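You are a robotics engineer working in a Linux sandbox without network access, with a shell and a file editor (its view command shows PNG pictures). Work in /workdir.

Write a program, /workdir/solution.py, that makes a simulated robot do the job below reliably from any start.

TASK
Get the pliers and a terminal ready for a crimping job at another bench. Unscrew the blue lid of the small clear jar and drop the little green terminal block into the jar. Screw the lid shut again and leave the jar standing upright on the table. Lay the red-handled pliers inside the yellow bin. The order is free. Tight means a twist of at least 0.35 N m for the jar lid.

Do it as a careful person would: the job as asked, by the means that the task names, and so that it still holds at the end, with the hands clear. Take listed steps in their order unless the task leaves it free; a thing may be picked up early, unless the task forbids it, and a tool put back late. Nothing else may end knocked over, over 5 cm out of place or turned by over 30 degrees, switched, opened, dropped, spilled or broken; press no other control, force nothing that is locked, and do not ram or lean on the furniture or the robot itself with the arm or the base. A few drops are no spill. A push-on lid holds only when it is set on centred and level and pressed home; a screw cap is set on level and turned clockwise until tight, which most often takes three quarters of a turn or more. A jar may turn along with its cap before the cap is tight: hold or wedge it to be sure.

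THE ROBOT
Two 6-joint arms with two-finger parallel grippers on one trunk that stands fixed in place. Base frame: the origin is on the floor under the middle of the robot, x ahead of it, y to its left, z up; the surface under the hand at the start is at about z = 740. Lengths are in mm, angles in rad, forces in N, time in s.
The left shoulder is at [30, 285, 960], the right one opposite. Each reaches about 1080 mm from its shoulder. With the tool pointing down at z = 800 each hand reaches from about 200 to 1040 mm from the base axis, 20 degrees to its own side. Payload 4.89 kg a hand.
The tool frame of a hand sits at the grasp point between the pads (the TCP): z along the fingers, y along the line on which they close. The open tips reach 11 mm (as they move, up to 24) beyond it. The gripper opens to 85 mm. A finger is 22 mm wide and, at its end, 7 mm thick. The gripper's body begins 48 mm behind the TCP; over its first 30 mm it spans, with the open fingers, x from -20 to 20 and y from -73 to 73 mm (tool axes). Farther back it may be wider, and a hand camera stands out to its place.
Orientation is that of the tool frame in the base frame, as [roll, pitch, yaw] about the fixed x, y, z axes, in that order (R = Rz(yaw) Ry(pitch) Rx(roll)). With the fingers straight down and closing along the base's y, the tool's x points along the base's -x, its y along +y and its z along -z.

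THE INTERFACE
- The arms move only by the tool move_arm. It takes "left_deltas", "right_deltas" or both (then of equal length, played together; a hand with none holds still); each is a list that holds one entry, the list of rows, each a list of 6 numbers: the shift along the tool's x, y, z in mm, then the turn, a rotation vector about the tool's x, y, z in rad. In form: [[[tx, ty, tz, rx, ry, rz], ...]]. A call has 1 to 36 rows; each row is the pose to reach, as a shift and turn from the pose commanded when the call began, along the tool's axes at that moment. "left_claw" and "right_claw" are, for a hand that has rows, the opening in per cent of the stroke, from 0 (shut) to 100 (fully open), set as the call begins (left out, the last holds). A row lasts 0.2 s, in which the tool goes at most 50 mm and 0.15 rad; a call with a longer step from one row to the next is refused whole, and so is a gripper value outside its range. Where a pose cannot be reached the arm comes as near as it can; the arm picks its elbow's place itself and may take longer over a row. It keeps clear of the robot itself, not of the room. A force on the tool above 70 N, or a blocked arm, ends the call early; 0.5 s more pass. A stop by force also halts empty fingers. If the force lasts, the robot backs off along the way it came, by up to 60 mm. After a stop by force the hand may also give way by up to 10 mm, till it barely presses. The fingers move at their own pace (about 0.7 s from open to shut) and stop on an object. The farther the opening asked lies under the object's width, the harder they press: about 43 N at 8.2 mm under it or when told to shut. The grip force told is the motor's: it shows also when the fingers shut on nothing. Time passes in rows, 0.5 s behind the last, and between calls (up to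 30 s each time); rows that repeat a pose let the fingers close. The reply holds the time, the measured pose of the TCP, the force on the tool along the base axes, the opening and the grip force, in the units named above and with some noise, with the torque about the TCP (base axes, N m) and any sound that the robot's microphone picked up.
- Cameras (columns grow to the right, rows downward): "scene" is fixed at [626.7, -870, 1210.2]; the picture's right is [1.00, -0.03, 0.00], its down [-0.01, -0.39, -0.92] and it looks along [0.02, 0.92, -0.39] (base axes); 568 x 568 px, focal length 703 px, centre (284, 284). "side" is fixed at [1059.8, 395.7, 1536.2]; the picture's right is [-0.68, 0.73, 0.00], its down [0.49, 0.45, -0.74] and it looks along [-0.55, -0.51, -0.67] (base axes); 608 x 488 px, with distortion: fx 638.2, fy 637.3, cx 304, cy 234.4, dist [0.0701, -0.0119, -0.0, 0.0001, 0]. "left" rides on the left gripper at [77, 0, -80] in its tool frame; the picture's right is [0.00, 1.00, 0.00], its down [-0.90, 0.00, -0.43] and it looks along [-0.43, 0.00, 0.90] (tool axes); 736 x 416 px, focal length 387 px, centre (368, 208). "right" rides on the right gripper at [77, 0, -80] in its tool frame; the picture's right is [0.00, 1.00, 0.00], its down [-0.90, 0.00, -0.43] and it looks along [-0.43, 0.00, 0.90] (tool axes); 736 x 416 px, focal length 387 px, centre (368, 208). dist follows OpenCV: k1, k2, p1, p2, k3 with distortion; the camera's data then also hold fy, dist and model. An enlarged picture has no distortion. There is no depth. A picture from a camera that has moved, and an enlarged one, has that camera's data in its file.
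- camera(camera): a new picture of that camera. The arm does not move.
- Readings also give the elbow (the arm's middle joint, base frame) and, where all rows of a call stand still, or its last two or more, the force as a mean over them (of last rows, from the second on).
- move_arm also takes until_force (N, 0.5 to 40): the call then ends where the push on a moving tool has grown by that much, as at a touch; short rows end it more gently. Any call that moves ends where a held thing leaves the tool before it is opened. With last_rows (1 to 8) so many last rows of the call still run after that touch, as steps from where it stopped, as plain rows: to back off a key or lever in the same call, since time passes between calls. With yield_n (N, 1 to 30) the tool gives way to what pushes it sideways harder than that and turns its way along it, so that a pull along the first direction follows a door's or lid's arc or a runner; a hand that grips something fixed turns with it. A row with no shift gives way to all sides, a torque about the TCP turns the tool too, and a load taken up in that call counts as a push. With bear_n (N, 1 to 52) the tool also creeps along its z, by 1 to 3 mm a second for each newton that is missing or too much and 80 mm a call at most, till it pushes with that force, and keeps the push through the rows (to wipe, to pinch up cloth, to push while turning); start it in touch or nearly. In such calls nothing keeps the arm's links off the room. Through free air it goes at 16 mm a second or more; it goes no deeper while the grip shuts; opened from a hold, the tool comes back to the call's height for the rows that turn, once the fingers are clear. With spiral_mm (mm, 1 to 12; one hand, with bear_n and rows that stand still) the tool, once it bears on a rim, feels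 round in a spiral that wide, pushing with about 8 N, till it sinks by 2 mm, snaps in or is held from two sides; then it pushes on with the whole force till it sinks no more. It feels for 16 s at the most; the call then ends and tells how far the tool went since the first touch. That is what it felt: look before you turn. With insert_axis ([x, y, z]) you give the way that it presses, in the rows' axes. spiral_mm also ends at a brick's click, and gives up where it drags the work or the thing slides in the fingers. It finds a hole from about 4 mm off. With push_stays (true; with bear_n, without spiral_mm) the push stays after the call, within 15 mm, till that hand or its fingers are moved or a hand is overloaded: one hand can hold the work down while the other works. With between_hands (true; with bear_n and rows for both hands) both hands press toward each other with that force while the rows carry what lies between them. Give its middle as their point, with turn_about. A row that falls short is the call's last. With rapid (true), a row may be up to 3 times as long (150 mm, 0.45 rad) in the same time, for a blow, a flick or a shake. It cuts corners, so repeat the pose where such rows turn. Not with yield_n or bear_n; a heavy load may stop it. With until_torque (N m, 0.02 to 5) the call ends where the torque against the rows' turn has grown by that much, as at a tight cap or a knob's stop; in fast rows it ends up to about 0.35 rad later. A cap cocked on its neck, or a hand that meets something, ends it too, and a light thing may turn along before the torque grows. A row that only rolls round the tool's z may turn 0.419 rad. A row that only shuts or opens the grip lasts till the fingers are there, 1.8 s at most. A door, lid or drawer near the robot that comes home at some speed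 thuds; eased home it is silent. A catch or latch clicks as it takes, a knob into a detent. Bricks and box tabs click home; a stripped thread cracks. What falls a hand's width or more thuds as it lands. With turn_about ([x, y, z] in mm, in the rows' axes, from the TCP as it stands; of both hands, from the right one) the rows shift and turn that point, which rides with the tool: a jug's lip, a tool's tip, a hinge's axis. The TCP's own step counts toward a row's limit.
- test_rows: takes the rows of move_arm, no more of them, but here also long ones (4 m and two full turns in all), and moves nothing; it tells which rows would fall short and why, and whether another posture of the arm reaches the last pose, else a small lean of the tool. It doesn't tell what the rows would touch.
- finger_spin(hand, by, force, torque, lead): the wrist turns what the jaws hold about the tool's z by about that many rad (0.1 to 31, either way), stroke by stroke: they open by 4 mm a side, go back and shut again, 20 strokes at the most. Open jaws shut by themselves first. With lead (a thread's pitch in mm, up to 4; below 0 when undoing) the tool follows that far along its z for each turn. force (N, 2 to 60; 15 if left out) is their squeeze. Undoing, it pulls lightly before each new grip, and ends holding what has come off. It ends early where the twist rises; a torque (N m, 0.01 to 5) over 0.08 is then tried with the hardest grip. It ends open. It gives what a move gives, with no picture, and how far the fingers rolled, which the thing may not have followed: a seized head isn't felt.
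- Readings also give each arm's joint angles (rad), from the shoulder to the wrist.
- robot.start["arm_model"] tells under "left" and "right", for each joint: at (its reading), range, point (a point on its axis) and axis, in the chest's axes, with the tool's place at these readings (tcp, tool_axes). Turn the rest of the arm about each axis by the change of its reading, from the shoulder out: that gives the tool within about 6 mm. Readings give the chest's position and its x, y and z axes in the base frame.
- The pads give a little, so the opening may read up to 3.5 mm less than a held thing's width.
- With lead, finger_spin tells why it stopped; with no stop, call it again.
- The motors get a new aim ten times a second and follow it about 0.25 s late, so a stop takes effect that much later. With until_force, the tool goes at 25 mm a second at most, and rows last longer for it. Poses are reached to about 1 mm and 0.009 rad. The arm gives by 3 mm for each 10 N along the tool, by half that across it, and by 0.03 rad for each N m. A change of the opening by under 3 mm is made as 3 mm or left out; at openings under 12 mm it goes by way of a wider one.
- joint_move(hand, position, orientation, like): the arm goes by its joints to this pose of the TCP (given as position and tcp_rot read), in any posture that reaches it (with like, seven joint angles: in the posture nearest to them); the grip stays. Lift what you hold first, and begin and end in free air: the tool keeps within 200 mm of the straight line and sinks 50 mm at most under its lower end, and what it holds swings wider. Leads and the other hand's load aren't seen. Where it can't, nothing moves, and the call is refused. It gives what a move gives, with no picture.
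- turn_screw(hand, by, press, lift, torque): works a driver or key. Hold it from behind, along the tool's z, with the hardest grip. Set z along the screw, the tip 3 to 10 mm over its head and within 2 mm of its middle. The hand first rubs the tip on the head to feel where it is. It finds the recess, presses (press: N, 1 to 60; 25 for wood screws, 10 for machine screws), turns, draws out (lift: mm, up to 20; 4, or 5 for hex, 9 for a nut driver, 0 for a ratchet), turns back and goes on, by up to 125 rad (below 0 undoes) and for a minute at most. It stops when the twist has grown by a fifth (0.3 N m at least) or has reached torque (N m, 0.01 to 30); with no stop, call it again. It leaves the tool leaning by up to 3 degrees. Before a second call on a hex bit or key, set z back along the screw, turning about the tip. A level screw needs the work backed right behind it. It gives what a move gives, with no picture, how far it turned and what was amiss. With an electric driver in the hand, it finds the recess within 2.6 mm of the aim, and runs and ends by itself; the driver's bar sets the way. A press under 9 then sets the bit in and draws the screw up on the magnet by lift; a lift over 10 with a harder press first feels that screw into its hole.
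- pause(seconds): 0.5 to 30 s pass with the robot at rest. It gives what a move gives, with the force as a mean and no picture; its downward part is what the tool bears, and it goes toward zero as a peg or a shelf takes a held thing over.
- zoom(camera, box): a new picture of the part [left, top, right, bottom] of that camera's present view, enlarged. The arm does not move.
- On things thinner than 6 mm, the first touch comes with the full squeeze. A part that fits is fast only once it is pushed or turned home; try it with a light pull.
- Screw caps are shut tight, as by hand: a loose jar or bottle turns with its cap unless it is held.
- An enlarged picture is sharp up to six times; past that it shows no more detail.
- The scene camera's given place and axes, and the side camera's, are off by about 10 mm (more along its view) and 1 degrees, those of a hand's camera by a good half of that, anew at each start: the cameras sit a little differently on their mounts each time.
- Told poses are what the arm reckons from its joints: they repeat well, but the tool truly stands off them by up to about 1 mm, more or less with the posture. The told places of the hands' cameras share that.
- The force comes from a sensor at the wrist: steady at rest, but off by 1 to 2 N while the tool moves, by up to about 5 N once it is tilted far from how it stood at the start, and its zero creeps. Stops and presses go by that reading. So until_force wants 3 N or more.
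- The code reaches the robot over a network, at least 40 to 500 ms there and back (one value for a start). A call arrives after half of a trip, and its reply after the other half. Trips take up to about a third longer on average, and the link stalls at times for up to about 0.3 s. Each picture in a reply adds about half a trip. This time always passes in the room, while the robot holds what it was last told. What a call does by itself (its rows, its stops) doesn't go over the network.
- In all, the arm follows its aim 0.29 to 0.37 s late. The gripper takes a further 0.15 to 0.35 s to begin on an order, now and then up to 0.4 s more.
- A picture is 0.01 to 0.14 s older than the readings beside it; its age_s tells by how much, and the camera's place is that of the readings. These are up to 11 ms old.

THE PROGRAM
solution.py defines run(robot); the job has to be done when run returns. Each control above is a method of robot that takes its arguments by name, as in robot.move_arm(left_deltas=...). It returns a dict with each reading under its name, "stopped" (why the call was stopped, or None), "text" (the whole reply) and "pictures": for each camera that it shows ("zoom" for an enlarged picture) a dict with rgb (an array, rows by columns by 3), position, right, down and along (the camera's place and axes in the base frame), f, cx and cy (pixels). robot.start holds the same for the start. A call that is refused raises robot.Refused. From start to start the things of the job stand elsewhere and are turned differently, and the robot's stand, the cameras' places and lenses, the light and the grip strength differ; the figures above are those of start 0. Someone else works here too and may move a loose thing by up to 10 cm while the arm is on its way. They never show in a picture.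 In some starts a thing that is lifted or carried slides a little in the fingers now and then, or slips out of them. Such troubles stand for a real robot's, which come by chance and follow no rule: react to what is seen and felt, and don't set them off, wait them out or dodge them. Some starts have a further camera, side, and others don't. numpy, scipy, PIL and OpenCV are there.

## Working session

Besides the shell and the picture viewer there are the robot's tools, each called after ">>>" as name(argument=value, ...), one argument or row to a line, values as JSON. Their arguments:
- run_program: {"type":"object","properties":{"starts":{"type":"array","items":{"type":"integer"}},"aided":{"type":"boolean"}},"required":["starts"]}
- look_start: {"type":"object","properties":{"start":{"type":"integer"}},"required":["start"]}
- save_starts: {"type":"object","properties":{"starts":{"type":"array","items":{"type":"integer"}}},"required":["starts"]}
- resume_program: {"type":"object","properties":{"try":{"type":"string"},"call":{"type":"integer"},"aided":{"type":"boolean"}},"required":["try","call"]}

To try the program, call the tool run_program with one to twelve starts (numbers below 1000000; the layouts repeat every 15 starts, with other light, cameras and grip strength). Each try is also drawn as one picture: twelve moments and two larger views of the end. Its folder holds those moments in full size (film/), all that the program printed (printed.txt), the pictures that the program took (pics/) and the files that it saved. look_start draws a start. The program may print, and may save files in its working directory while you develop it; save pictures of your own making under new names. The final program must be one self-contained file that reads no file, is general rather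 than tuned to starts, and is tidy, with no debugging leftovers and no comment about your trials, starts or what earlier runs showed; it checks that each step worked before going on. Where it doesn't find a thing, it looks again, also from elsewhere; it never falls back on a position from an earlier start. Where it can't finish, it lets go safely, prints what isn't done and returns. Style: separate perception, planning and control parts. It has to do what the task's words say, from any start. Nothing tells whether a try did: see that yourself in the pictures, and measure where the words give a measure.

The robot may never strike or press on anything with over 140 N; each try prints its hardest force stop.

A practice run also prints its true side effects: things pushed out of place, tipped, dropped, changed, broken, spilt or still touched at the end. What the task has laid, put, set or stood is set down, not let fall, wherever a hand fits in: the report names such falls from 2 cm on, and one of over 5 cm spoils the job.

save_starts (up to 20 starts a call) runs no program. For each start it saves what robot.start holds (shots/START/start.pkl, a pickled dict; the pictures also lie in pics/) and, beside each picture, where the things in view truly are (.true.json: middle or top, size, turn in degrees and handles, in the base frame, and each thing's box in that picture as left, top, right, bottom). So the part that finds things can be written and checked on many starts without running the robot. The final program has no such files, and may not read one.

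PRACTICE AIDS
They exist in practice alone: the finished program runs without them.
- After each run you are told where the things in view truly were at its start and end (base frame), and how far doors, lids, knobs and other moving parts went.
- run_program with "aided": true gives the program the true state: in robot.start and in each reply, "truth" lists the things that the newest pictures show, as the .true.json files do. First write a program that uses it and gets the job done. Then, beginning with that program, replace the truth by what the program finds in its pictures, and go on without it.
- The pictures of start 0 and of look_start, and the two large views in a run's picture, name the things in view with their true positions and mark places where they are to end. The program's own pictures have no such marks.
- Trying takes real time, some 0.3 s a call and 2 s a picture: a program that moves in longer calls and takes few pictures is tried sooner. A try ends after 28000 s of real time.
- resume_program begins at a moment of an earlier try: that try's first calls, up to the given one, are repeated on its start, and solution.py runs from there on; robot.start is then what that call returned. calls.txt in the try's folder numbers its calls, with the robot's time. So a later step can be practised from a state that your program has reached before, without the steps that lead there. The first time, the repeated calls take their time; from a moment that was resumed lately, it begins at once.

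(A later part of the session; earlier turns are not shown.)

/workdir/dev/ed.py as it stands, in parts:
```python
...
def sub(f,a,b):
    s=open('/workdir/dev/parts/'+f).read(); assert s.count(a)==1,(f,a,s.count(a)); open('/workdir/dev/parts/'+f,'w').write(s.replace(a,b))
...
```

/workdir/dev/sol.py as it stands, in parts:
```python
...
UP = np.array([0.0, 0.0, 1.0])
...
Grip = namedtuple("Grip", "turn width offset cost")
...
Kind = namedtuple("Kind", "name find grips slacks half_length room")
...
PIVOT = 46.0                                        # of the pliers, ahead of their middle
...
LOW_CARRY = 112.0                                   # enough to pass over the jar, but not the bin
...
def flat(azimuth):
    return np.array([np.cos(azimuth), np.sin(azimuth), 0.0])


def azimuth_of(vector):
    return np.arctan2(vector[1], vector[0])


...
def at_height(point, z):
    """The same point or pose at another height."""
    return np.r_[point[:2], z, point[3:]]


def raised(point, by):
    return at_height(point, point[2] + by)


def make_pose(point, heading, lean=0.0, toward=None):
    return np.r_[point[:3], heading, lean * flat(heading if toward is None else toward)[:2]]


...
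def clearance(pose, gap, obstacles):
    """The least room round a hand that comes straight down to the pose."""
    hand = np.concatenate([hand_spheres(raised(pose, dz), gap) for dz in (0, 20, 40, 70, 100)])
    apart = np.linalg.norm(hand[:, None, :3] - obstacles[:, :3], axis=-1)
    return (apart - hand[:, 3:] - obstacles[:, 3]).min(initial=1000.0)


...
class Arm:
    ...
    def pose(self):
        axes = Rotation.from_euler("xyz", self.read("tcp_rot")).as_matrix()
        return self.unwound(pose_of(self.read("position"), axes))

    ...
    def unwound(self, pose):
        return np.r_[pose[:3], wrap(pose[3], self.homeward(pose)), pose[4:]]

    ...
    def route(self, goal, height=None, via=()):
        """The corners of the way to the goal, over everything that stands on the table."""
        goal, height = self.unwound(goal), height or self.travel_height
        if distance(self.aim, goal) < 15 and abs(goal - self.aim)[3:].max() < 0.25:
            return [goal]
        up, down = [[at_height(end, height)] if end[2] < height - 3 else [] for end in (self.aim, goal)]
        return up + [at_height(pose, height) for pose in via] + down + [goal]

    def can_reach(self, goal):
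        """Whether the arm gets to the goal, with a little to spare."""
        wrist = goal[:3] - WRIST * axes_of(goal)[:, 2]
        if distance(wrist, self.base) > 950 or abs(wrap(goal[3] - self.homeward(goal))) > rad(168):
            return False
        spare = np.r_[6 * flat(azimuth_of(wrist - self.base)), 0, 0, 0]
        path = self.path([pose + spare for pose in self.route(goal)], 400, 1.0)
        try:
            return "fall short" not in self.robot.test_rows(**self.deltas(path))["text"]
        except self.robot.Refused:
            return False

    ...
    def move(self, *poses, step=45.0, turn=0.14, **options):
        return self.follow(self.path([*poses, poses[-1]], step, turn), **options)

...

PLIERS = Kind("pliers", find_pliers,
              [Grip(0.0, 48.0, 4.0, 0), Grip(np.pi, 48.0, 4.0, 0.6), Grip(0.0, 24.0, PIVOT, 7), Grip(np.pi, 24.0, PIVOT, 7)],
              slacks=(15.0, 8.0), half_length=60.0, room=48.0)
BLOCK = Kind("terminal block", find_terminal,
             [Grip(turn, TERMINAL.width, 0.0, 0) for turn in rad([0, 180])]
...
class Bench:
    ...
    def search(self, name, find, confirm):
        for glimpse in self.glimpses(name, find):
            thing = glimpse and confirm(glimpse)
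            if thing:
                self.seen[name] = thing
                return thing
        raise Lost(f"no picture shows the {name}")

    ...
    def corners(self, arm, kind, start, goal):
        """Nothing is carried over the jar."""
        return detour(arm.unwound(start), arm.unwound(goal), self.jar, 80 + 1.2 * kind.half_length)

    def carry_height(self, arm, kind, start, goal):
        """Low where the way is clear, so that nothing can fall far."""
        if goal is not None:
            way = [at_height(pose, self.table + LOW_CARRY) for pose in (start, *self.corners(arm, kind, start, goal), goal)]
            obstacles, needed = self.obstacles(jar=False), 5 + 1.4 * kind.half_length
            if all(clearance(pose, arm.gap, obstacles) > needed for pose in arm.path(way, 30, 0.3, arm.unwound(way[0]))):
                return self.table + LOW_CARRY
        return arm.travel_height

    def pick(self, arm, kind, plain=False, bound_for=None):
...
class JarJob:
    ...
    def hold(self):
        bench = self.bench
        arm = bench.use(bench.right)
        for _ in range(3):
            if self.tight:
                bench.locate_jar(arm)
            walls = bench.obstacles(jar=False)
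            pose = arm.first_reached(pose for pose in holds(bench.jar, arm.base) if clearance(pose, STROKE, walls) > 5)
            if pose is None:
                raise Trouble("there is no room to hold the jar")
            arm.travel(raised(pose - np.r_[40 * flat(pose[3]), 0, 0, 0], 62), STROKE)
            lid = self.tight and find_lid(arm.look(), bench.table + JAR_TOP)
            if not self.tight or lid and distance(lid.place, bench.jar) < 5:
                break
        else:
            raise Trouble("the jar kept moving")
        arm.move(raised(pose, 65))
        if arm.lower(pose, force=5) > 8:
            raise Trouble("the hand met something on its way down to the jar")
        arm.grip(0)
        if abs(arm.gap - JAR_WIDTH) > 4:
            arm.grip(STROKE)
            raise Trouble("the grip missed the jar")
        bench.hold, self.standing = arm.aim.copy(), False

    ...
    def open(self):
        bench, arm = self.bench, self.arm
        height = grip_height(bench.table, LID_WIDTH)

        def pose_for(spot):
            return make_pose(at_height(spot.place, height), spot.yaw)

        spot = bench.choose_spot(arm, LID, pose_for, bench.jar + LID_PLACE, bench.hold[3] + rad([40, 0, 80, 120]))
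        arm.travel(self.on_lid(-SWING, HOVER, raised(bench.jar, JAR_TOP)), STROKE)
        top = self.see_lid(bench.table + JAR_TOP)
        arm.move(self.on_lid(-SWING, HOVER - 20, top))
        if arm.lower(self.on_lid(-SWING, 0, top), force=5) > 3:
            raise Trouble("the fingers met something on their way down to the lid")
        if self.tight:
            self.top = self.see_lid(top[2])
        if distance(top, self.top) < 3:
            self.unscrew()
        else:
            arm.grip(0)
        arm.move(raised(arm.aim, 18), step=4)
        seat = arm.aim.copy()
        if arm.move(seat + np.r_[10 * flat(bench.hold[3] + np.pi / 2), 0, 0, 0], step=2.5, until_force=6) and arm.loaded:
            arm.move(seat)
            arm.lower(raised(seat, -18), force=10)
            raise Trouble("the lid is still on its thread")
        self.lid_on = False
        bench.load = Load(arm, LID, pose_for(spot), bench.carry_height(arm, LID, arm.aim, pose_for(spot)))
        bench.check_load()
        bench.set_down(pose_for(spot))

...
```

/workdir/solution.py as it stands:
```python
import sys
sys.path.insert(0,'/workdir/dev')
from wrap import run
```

View /workdir/dev/a.png

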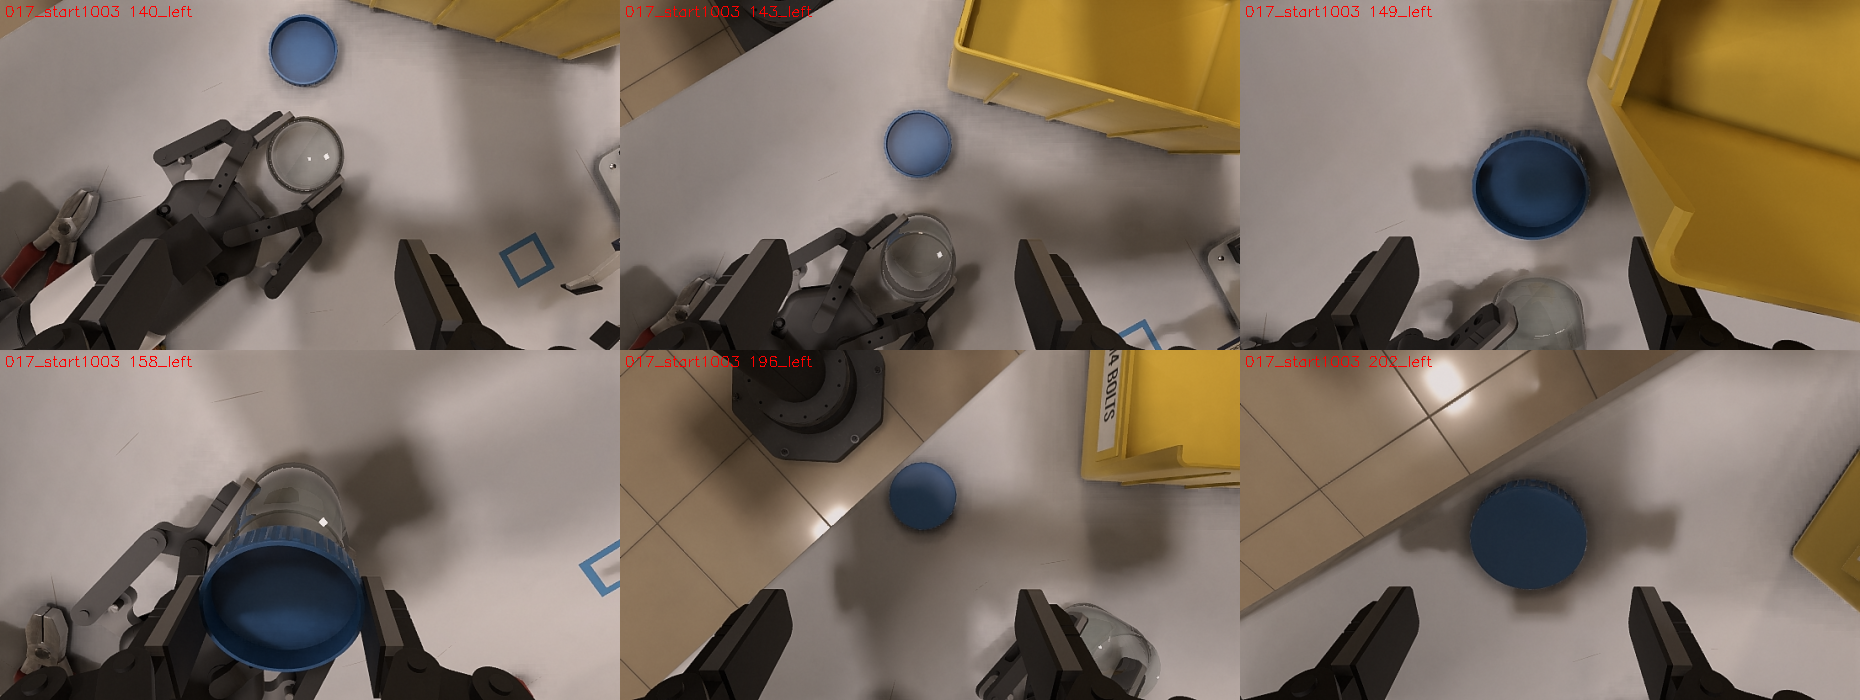

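```bash
cd /workdir; cat runs/011_start2/printed.txt; for r in 011_start2 011_start9 012_start20 012_start29 012_start34 012_start9 016_start1050 016_start37; do echo == $r; grep -B1 -A0 -E "left the tool|>>> Trouble" runs/$r/log.txt | grep -v "^--" | cut -c1-140 | grep -E "left the tool|Trouble|stopped" | head -12; grep -A1 -E "seat_lid>see_lid|seat_lid>carry" runs/$r/log.txt | grep -E "find_lid|t=" | cut -c1-130; done
```

```text
Trouble: the left arm was stopped on its way (stopped in row 16 (left hand): the held thing left the tool; the commanded pose is now the measured one).
Trouble: the terminal block slipped out of the fingers.
Trouble: the lid has slid too far in the fingers.
twist 0.3
proud 0.37722025870880316
True True True
== 011_start2
  >>> Trouble: the left arm was stopped on its way (stopped in row 16 (left hand): the held thing left the tool; the commanded pose is now t
179 take>pick>rise  left  t=351.1 [519.3, -110.0, 930.2] h=89.0 l=0.2 F=[-0.4, 0.2, 0.4] T=[-0.02, -0.06, -0.01] gap=0.0 heard: thud stopped
  >>> Trouble: the terminal block slipped out of the fingers.
  >>> Trouble: the lid has slid too far in the fingers.
219 seat_lid>carry>travel  left  t=427.7 [648.2, 1.0, 853.3] h=134.3 l=0.4 F=[-0.4, 0.5, 0.2] T=[-0.08, -0.06, -0.01] gap=60.0 
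      = find_lid Thing(place=([647.61,   1.19, 849.58]), yaw=0.0)
243 seat_lid>carry>travel  left  t=480.0 [649.1, 0.4, 853.5] h=134.4 l=0.2 F=[-0.4, 0.3, 0.7] T=[-0.05, -0.06, 0.0] gap=60.0 
      = find_lid Thing(place=([648.36,   1.23, 843.05]), yaw=0.0)
== 011_start9
87 bring_near>pick>rise  right  t=140.1 [900.5, -105.6, 866.4] h=-2.7 l=0.2 F=[0.3, 0.3, -0.1] T=[-0.06, 0.03, 0.0] gap=0.0 stopped in row 6
  >>> Trouble: the pliers slipped out of the fingers.
  >>> Trouble: the pliers is no longer there.
  >>> Trouble: the pliers is nowhere to be seen.
  >>> Trouble: the terminal block slipped out of the fingers.
337 take>pick>rise  left  t=596.1 [570.2, -59.9, 838.7] h=96.3 l=0.2 F=[0.0, -0.6, -1.8] T=[0.12, -0.02, -0.03] gap=0.0 stopped in row 5 (le
  >>> Trouble: the terminal block slipped out of the fingers.
378 seat_lid>carry>travel  left  t=675.2 [701.0, 50.8, 852.3] h=135.4 l=0.5 F=[-0.2, -0.2, -1.0] T=[0.02, -0.02, 0.03] gap=60.4 
      = find_lid Thing(place=([700.49,  50.81, 844.29]), yaw=0.0)
== 012_start20
  >>> Trouble: the pliers slipped out of the fingers.
  >>> Trouble: the terminal block slipped out of the fingers.
183 pick>rise>command  right  t=299.7 [554.1, -66.5, 908.6] h=-72.0 l=0.4 F=[0.1, -0.1, 0.4] T=[0.01, 0.02, -0.02] gap=0.0 stopped in row 8 
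  >>> Trouble: the terminal block slipped out of the fingers.
      = find_lid Thing(place=([647.31,  51.46, 844.33]), yaw=0.0, spread=0.0)
== 012_start29
  >>> Trouble: the fingers met something on their way down to the pliers.
  >>> Trouble: the fingers met something on their way down to the pliers.
  >>> Trouble: the fingers met something on their way down to the pliers.
  >>> Trouble: the fingers met something on their way down to the pliers.
  >>> Trouble: the fingers met something on their way down to the pliers.
  >>> Trouble: the fingers met something on their way down to the pliers.
  >>> Trouble: the terminal block slipped out of the fingers.
298 pick>rise>command  left  t=516.2 [491.0, -43.4, 878.7] h=-171.2 l=0.1 F=[0.9, -0.2, -0.4] T=[0.01, 0.14, 0.0] gap=0.0 stopped in row 6 (
  >>> Trouble: the terminal block slipped out of the fingers.
  >>> Trouble: the fingers met something on their way down to the pliers.
  >>> Trouble: the fingers met something on their way down to the pliers.
  >>> Trouble: the fingers met something on their way down to the pliers.
      = find_lid Thing(place=([598.18,  50.59, 844.39]), yaw=0.0, spread=0.0)
== 012_start34
80 pick>rise>command  right  t=118.8 [696.9, -303.1, 895.6] h=169.1 l=0.2 F=[0.2, -0.3, -0.2] T=[0.05, 0.03, -0.02] gap=19.9 stopped in row 
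  >>> Trouble: the pliers slipped out of the fingers.
      = find_lid Thing(place=([649.87,  49.37, 844.92]), yaw=0.0, spread=0.0)
== 012_start9
  >>> Trouble: the pliers slipped out of the fingers.
      = find_lid Thing(place=([698.96,  50.64, 844.15]), yaw=0.0, spread=0.0)
== 016_start1050
117 set_down>carry>travel  right  t=185.1 [539.4, -113.2, 852.2] h=95.1 l=0.3 F=[0.2, 0.1, 0.3] T=[-0.03, 0.02, -0.04] gap=0.0 stopped in ro
  >>> Trouble: the terminal block slipped out of the fingers.
137 bring_near>pick>rise  right  t=214.0 [592.6, -127.5, 852.2] h=-69.3 l=0.3 F=[0.1, -0.3, -0.1] T=[0.02, 0.02, -0.04] gap=0.0 stopped in r
  >>> Trouble: the terminal block slipped out of the fingers.
241 seat_lid>carry>travel  left  t=399.4 [648.7, 2.1, 852.4] h=134.6 l=0.3 F=[-0.5, -0.1, -0.1] T=[-0.04, -0.08, -0.01] gap=61.1 
      = find_lid Thing(place=([647.98,   3.24, 846.04]), yaw=0.0, spread=0.0)
== 016_start37
  >>> Trouble: the pliers slipped out of the fingers.
114 step>pick>rise  right  t=185.7 [488.8, -303.9, 926.4] h=133.0 l=0.1 F=[-0.3, -0.1, -0.6] T=[0.02, -0.03, -0.01] gap=0.0 stopped in row 8
  >>> Trouble: the pliers slipped out of the fingers.
  >>> Trouble: the terminal block slipped out of the fingers.
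193 set_down>carry>travel  right  t=328.4 [469.6, -159.8, 852.0] h=89.9 l=0.2 F=[0.1, 1.1, -0.3] T=[-0.16, 0.04, -0.02] gap=0.0 stopped in r
  >>> Trouble: the terminal block slipped out of the fingers.
279 seat_lid>carry>travel  left  t=496.5 [598.7, -48.5, 852.6] h=133.6 l=0.4 F=[-0.1, 0.6, 0.1] T=[-0.1, 0.0, 0.0] gap=61.1 
      = find_lid Thing(place=([597.65, -48.1 , 845.47]), yaw=0.0, spread=0.0)
```

```bash
cd /workdir; for r in 011_start2 011_start9 012_start20 012_start29 012_start34 012_start9 016_start1050 016_start37; do echo == $r; python3 - $r <<'E'
import re,sys
L=[l for l in open(f'runs/{sys.argv[1]}/log.txt') if 't=' in l or '>>>' in l]
t0=None
for i,l in enumerate(L):
    m=re.search(r't=([\d.]+) \[([^]]*)\]',l)
    if re.search(r'pick>grip|pick>grip>',l) and '0.0}' in l:
        t0=float(m.group(1)); gap=re.search(r'gap=([\d.]+)',l).group(1); print('  grip',l.split()[0],m.group(2),gap); k=0
    elif t0 and m:
        g=float(re.search(r'gap=([\d.]+)',l).group(1))
        if 'left the' in l or g<3 or 'heard' in l or 'stopped in row' in l and 'lower' not in l:
            print('      slip?',l.split()[0],l.split()[1],round(float(m.group(1))-t0,1),m.group(2),l[l.index('gap='):][:90].strip()); t0=None
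        elif 'set_down>grip' in l or 'fill>grip' in l or 'screw_down' in l: print('      released',round(float(m.group(1))-t0,1)); t0=None
E
done
```

```text
== 011_start2
  grip 74 758.7, -340.4, 763.2 49.2
      released 24.3
  grip 113 806.2, -91.2, 766.2 8.0
      released 18.1
  grip 178 519.9, -110.0, 766.4 8.0
      slip? 179 take>pick>rise 2.5 519.3, -110.0, 930.2 gap=0.0 heard: thud stopped in row 9 (left hand): the held thing left the tool; the comman
  grip 196 520.0, -110.9, 766.0 8.0
      released 12.3
  grip 217 511.8, 5.8, 760.1 60.0
      released 21.7
  grip 241 512.8, 5.0, 760.0 60.0
      released 13.0
== 011_start9
  grip 86 900.0, -105.6, 762.3 49.0
      slip? 87 bring_near>pick>rise 2.3 900.5, -105.6, 866.4 gap=0.0 stopped in row 6 (right hand): the held thing left the tool; the commanded pose is
  grip 248 894.5, -19.8, 766.2 15.6
      slip? 252 bring_near>set_down>lower 11.1 567.6, -60.6, 828.1 gap=0.0 stopped in row 11 (right hand): the held thing left the tool; the commanded pose i
  grip 271 505.0, -60.7, 765.5 9.9
      released 17.1
  grip 336 570.0, -59.9, 765.9 9.9
      slip? 337 take>pick>rise 1.6 570.2, -59.9, 838.7 gap=0.0 stopped in row 5 (left hand): the held thing left the tool; the commanded pose is
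  grip 355 570.2, -59.6, 765.8 9.9
      released 11.7
  grip 376 576.7, 58.9, 759.9 60.8
      released 12.5
== 012_start20
  grip 92 815.0, -220.1, 763.5 49.2
      slip? 95 carry>travel>command 4.1 733.2, -70.2, 930.7 gap=0.0 heard: thud stopped in row 5 (right hand): the held thing left the tool; the comma
  grip 128 823.1, -129.0, 763.7 49.2
      released 18.1
  grip 161 715.6, -95.2, 766.6 8.1
      slip? 164 carry>travel>command 5.8 526.0, -61.1, 930.7 gap=0.0 heard: thud stopped in row 13 (right hand): the held thing left the tool; the comm
  grip 182 555.6, -67.2, 766.4 8.1
      slip? 183 pick>rise>command 2.1 554.1, -66.5, 908.6 gap=0.0 stopped in row 8 (right hand): the held thing left the tool; the commanded pose is
  grip 202 554.4, -66.3, 766.4 8.1
      released 14.5
  grip 266 489.4, -60.1, 765.5 8.1
      released 10.9
  grip 287 523.5, 59.9, 759.7 60.3
      released 9.3
== 012_start29
  grip 216 770.4, -14.1, 766.6 8.0
      released 17.1
  grip 278 470.5, -59.5, 765.7 8.0
      slip? 280 carry>travel>command 3.9 517.5, -18.1, 929.7 gap=0.0 heard: thud stopped in row 4 (left hand): the held thing left the tool; the comman
  grip 297 491.5, -43.3, 765.4 15.2
      slip? 298 pick>rise>command 1.9 491.0, -43.4, 878.7 gap=0.0 stopped in row 6 (left hand): the held thing left the tool; the commanded pose is
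  grip 316 491.7, -43.3, 765.1 15.2
      released 15.2
  grip 337 473.3, 60.9, 760.0 60.4
      released 10.1
== 012_start34
  grip 79 697.3, -303.2, 762.4 49.1
      slip? 80 pick>rise>command 2.0 696.9, -303.1, 895.6 gap=19.9 stopped in row 7 (right hand): the held thing left the tool; the commanded pose i
  grip 106 688.9, -305.2, 762.6 49.5
      released 17.6
  grip 137 802.4, -73.5, 765.7 8.2
      released 15.8
  grip 201 519.7, -60.4, 765.5 8.2
      released 11.3
  grip 222 524.8, 59.8, 759.6 60.5
      released 9.9
== 012_start9
  grip 86 899.8, -104.8, 762.2 49.0
      slip? 91 set_down>lower>command 9.9 570.4, -64.6, 884.1 gap=0.4 heard: thud stopped in row 5 (right hand): the held thing left the tool; the comma
  grip 116 636.9, -58.5, 763.0 49.0
      released 18.3
  grip 162 895.2, -21.5, 766.2 15.2
      released 17.0
  grip 227 569.6, -62.1, 765.9 8.0
      released 12.0
  grip 248 575.9, 58.6, 760.0 60.4
      released 11.2
== 016_start1050
  grip 85 798.3, -303.9, 762.8 50.6
      released 17.4
  grip 114 753.6, -161.8, 766.2 8.0
      slip? 117 set_down>carry>travel 4.4 539.4, -113.2, 852.2 gap=0.0 stopped in row 9 (right hand): the held thing left the tool; the commanded pose is
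  grip 136 593.1, -126.7, 766.0 8.0
      slip? 137 bring_near>pick>rise 2.0 592.6, -127.5, 852.2 gap=0.0 stopped in row 6 (right hand): the held thing left the tool; the commanded pose is
  grip 156 590.9, -127.5, 765.8 8.0
      released 10.8
  grip 218 522.2, -110.0, 765.7 8.0
      released 9.1
  grip 239 523.4, 9.7, 759.6 61.1
      released 9.0
== 016_start37
  grip 82 523.8, -297.7, 763.3 49.6
      slip? 86 line_up>carry>travel 4.4 482.1, -161.5, 931.5 gap=0.0 heard: thud stopped in row 4 (right hand): the held thing left the tool; the comma
  grip 113 488.9, -303.8, 763.7 49.6
      slip? 114 step>pick>rise 2.3 488.8, -303.9, 926.4 gap=0.0 stopped in row 8 (right hand): the held thing left the tool; the commanded pose is
  grip 139 494.4, -309.0, 762.9 49.3
      released 18.4
  grip 168 688.8, -204.5, 766.4 8.0
      slip? 171 set_down>carry>travel 4.4 508.8, -168.4, 852.5 gap=0.0 heard: thud stopped in row 7 (right hand): the held thing left the tool; the comma
  grip 190 573.6, -182.6, 766.4 8.0
      slip? 193 set_down>carry>travel 4.1 469.6, -159.8, 852.0 gap=0.0 stopped in row 6 (right hand): the held thing left the tool; the commanded pose is
  grip 256 467.1, -157.6, 766.1 8.0
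      released 9.5
  grip 277 430.8, -10.7, 759.9 61.1
      released 10.3
```

```bash
cd /workdir/dev; cat ed.py build.sh; python3 - <<'E'
from ed import *
sub(T,'''PLIERS = Kind("pliers", find_pliers,
              [Grip(0.0, 48.0, 4.0, 0), Grip(np.pi, 48.0, 4.0, 0.6), Grip(0.0, 24.0, PIVOT, 7), Grip(np.pi, 24.0, PIVOT, 7)],
''','''PLIERS = Kind("pliers", find_pliers,
              [Grip(0.0, 48.0, 4.0, 0), Grip(np.pi, 48.0, 4.0, 0.6),
               Grip(0.0, 24.0, PIVOT, 7), Grip(np.pi, 24.0, PIVOT, 7)],
''')
sub(T,'''        if goal is not None:
            way = [at_height(pose, self.table + LOW_CARRY) for pose in (start, *self.corners(arm, kind, start, goal), goal)]
            obstacles, needed = self.obstacles(jar=False), 5 + 1.4 * kind.half_length
            if all(clearance(pose, arm.gap, obstacles) > needed for pose in arm.path(way, 30, 0.3, arm.unwound(way[0]))):
                return self.table + LOW_CARRY
        return arm.travel_height
''','''        if goal is None:
            return arm.travel_height
        low, obstacles = self.table + LOW_CARRY, self.obstacles(jar=False)
        way = [at_height(pose, low) for pose in (start, *self.corners(arm, kind, start, goal), goal)]
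        room = min(clearance(pose, arm.gap, obstacles) for pose in arm.path(way, 30, 0.3, arm.unwound(way[0])))
        return low if room > 5 + 1.4 * kind.half_length else arm.travel_height
''')
sub(T,'''        seat = arm.aim.copy()
        if arm.move(seat + np.r_[10 * flat(bench.hold[3] + np.pi / 2), 0, 0, 0], step=2.5, until_force=6) and arm.loaded:
''','''        seat = arm.aim.copy()
        if arm.move(shifted(seat, 10 * flat(bench.hold[3] + np.pi / 2)), step=2.5, until_force=6) and arm.loaded:
''')
sub(T,'''raised(pose - np.r_[40 * flat(pose[3]), 0, 0, 0], 62)''','''shifted(pose, 62 * UP - 40 * flat(pose[3]))''')
sub(G,'''def make_pose(''','''def shifted(pose, by):
    return np.r_[pose[:3] + by, pose[3:]]


def make_pose(''')
sub(C,'''        spare = np.r_[6 * flat(azimuth_of(wrist - self.base)), 0, 0, 0]
        path = self.path([pose + spare for pose in self.route(goal)], 400, 1.0)
''','''        spare = 6 * flat(azimuth_of(wrist - self.base))
        path = self.path([shifted(pose, spare) for pose in self.route(goal)], 400, 1.0)
''')
E
./build.sh; awk 'length>120' sol.py; python3 -m pyflakes sol.py 2>&1 | head; cp sol.py ../solution.py; cp sol.py sol_v2.py
```

```text
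H,G,P,L,C,T='0_head.py','1_geometry.py','2_perception.py','3_planning.py','4_control.py','5_task.py'
def sub(f,a,b):
    s=open('/workdir/dev/parts/'+f).read(); assert s.count(a)==1,(f,a,s.count(a)); open('/workdir/dev/parts/'+f,'w').write(s.replace(a,b))
def between(f,a,b,new):
    s=open('/workdir/dev/parts/'+f).read(); assert s.count(a)==1,(f,a,s.count(a)); i=s.index(a); j=s.index(b,i) if b else len(s); open('/workdir/dev/parts/'+f,'w').write(s[:i]+new+s[j:])
#!/bin/sh
cat /workdir/dev/parts/[0-9]_*.py > /workdir/dev/sol.py
python3.13: No module named pyflakes
```

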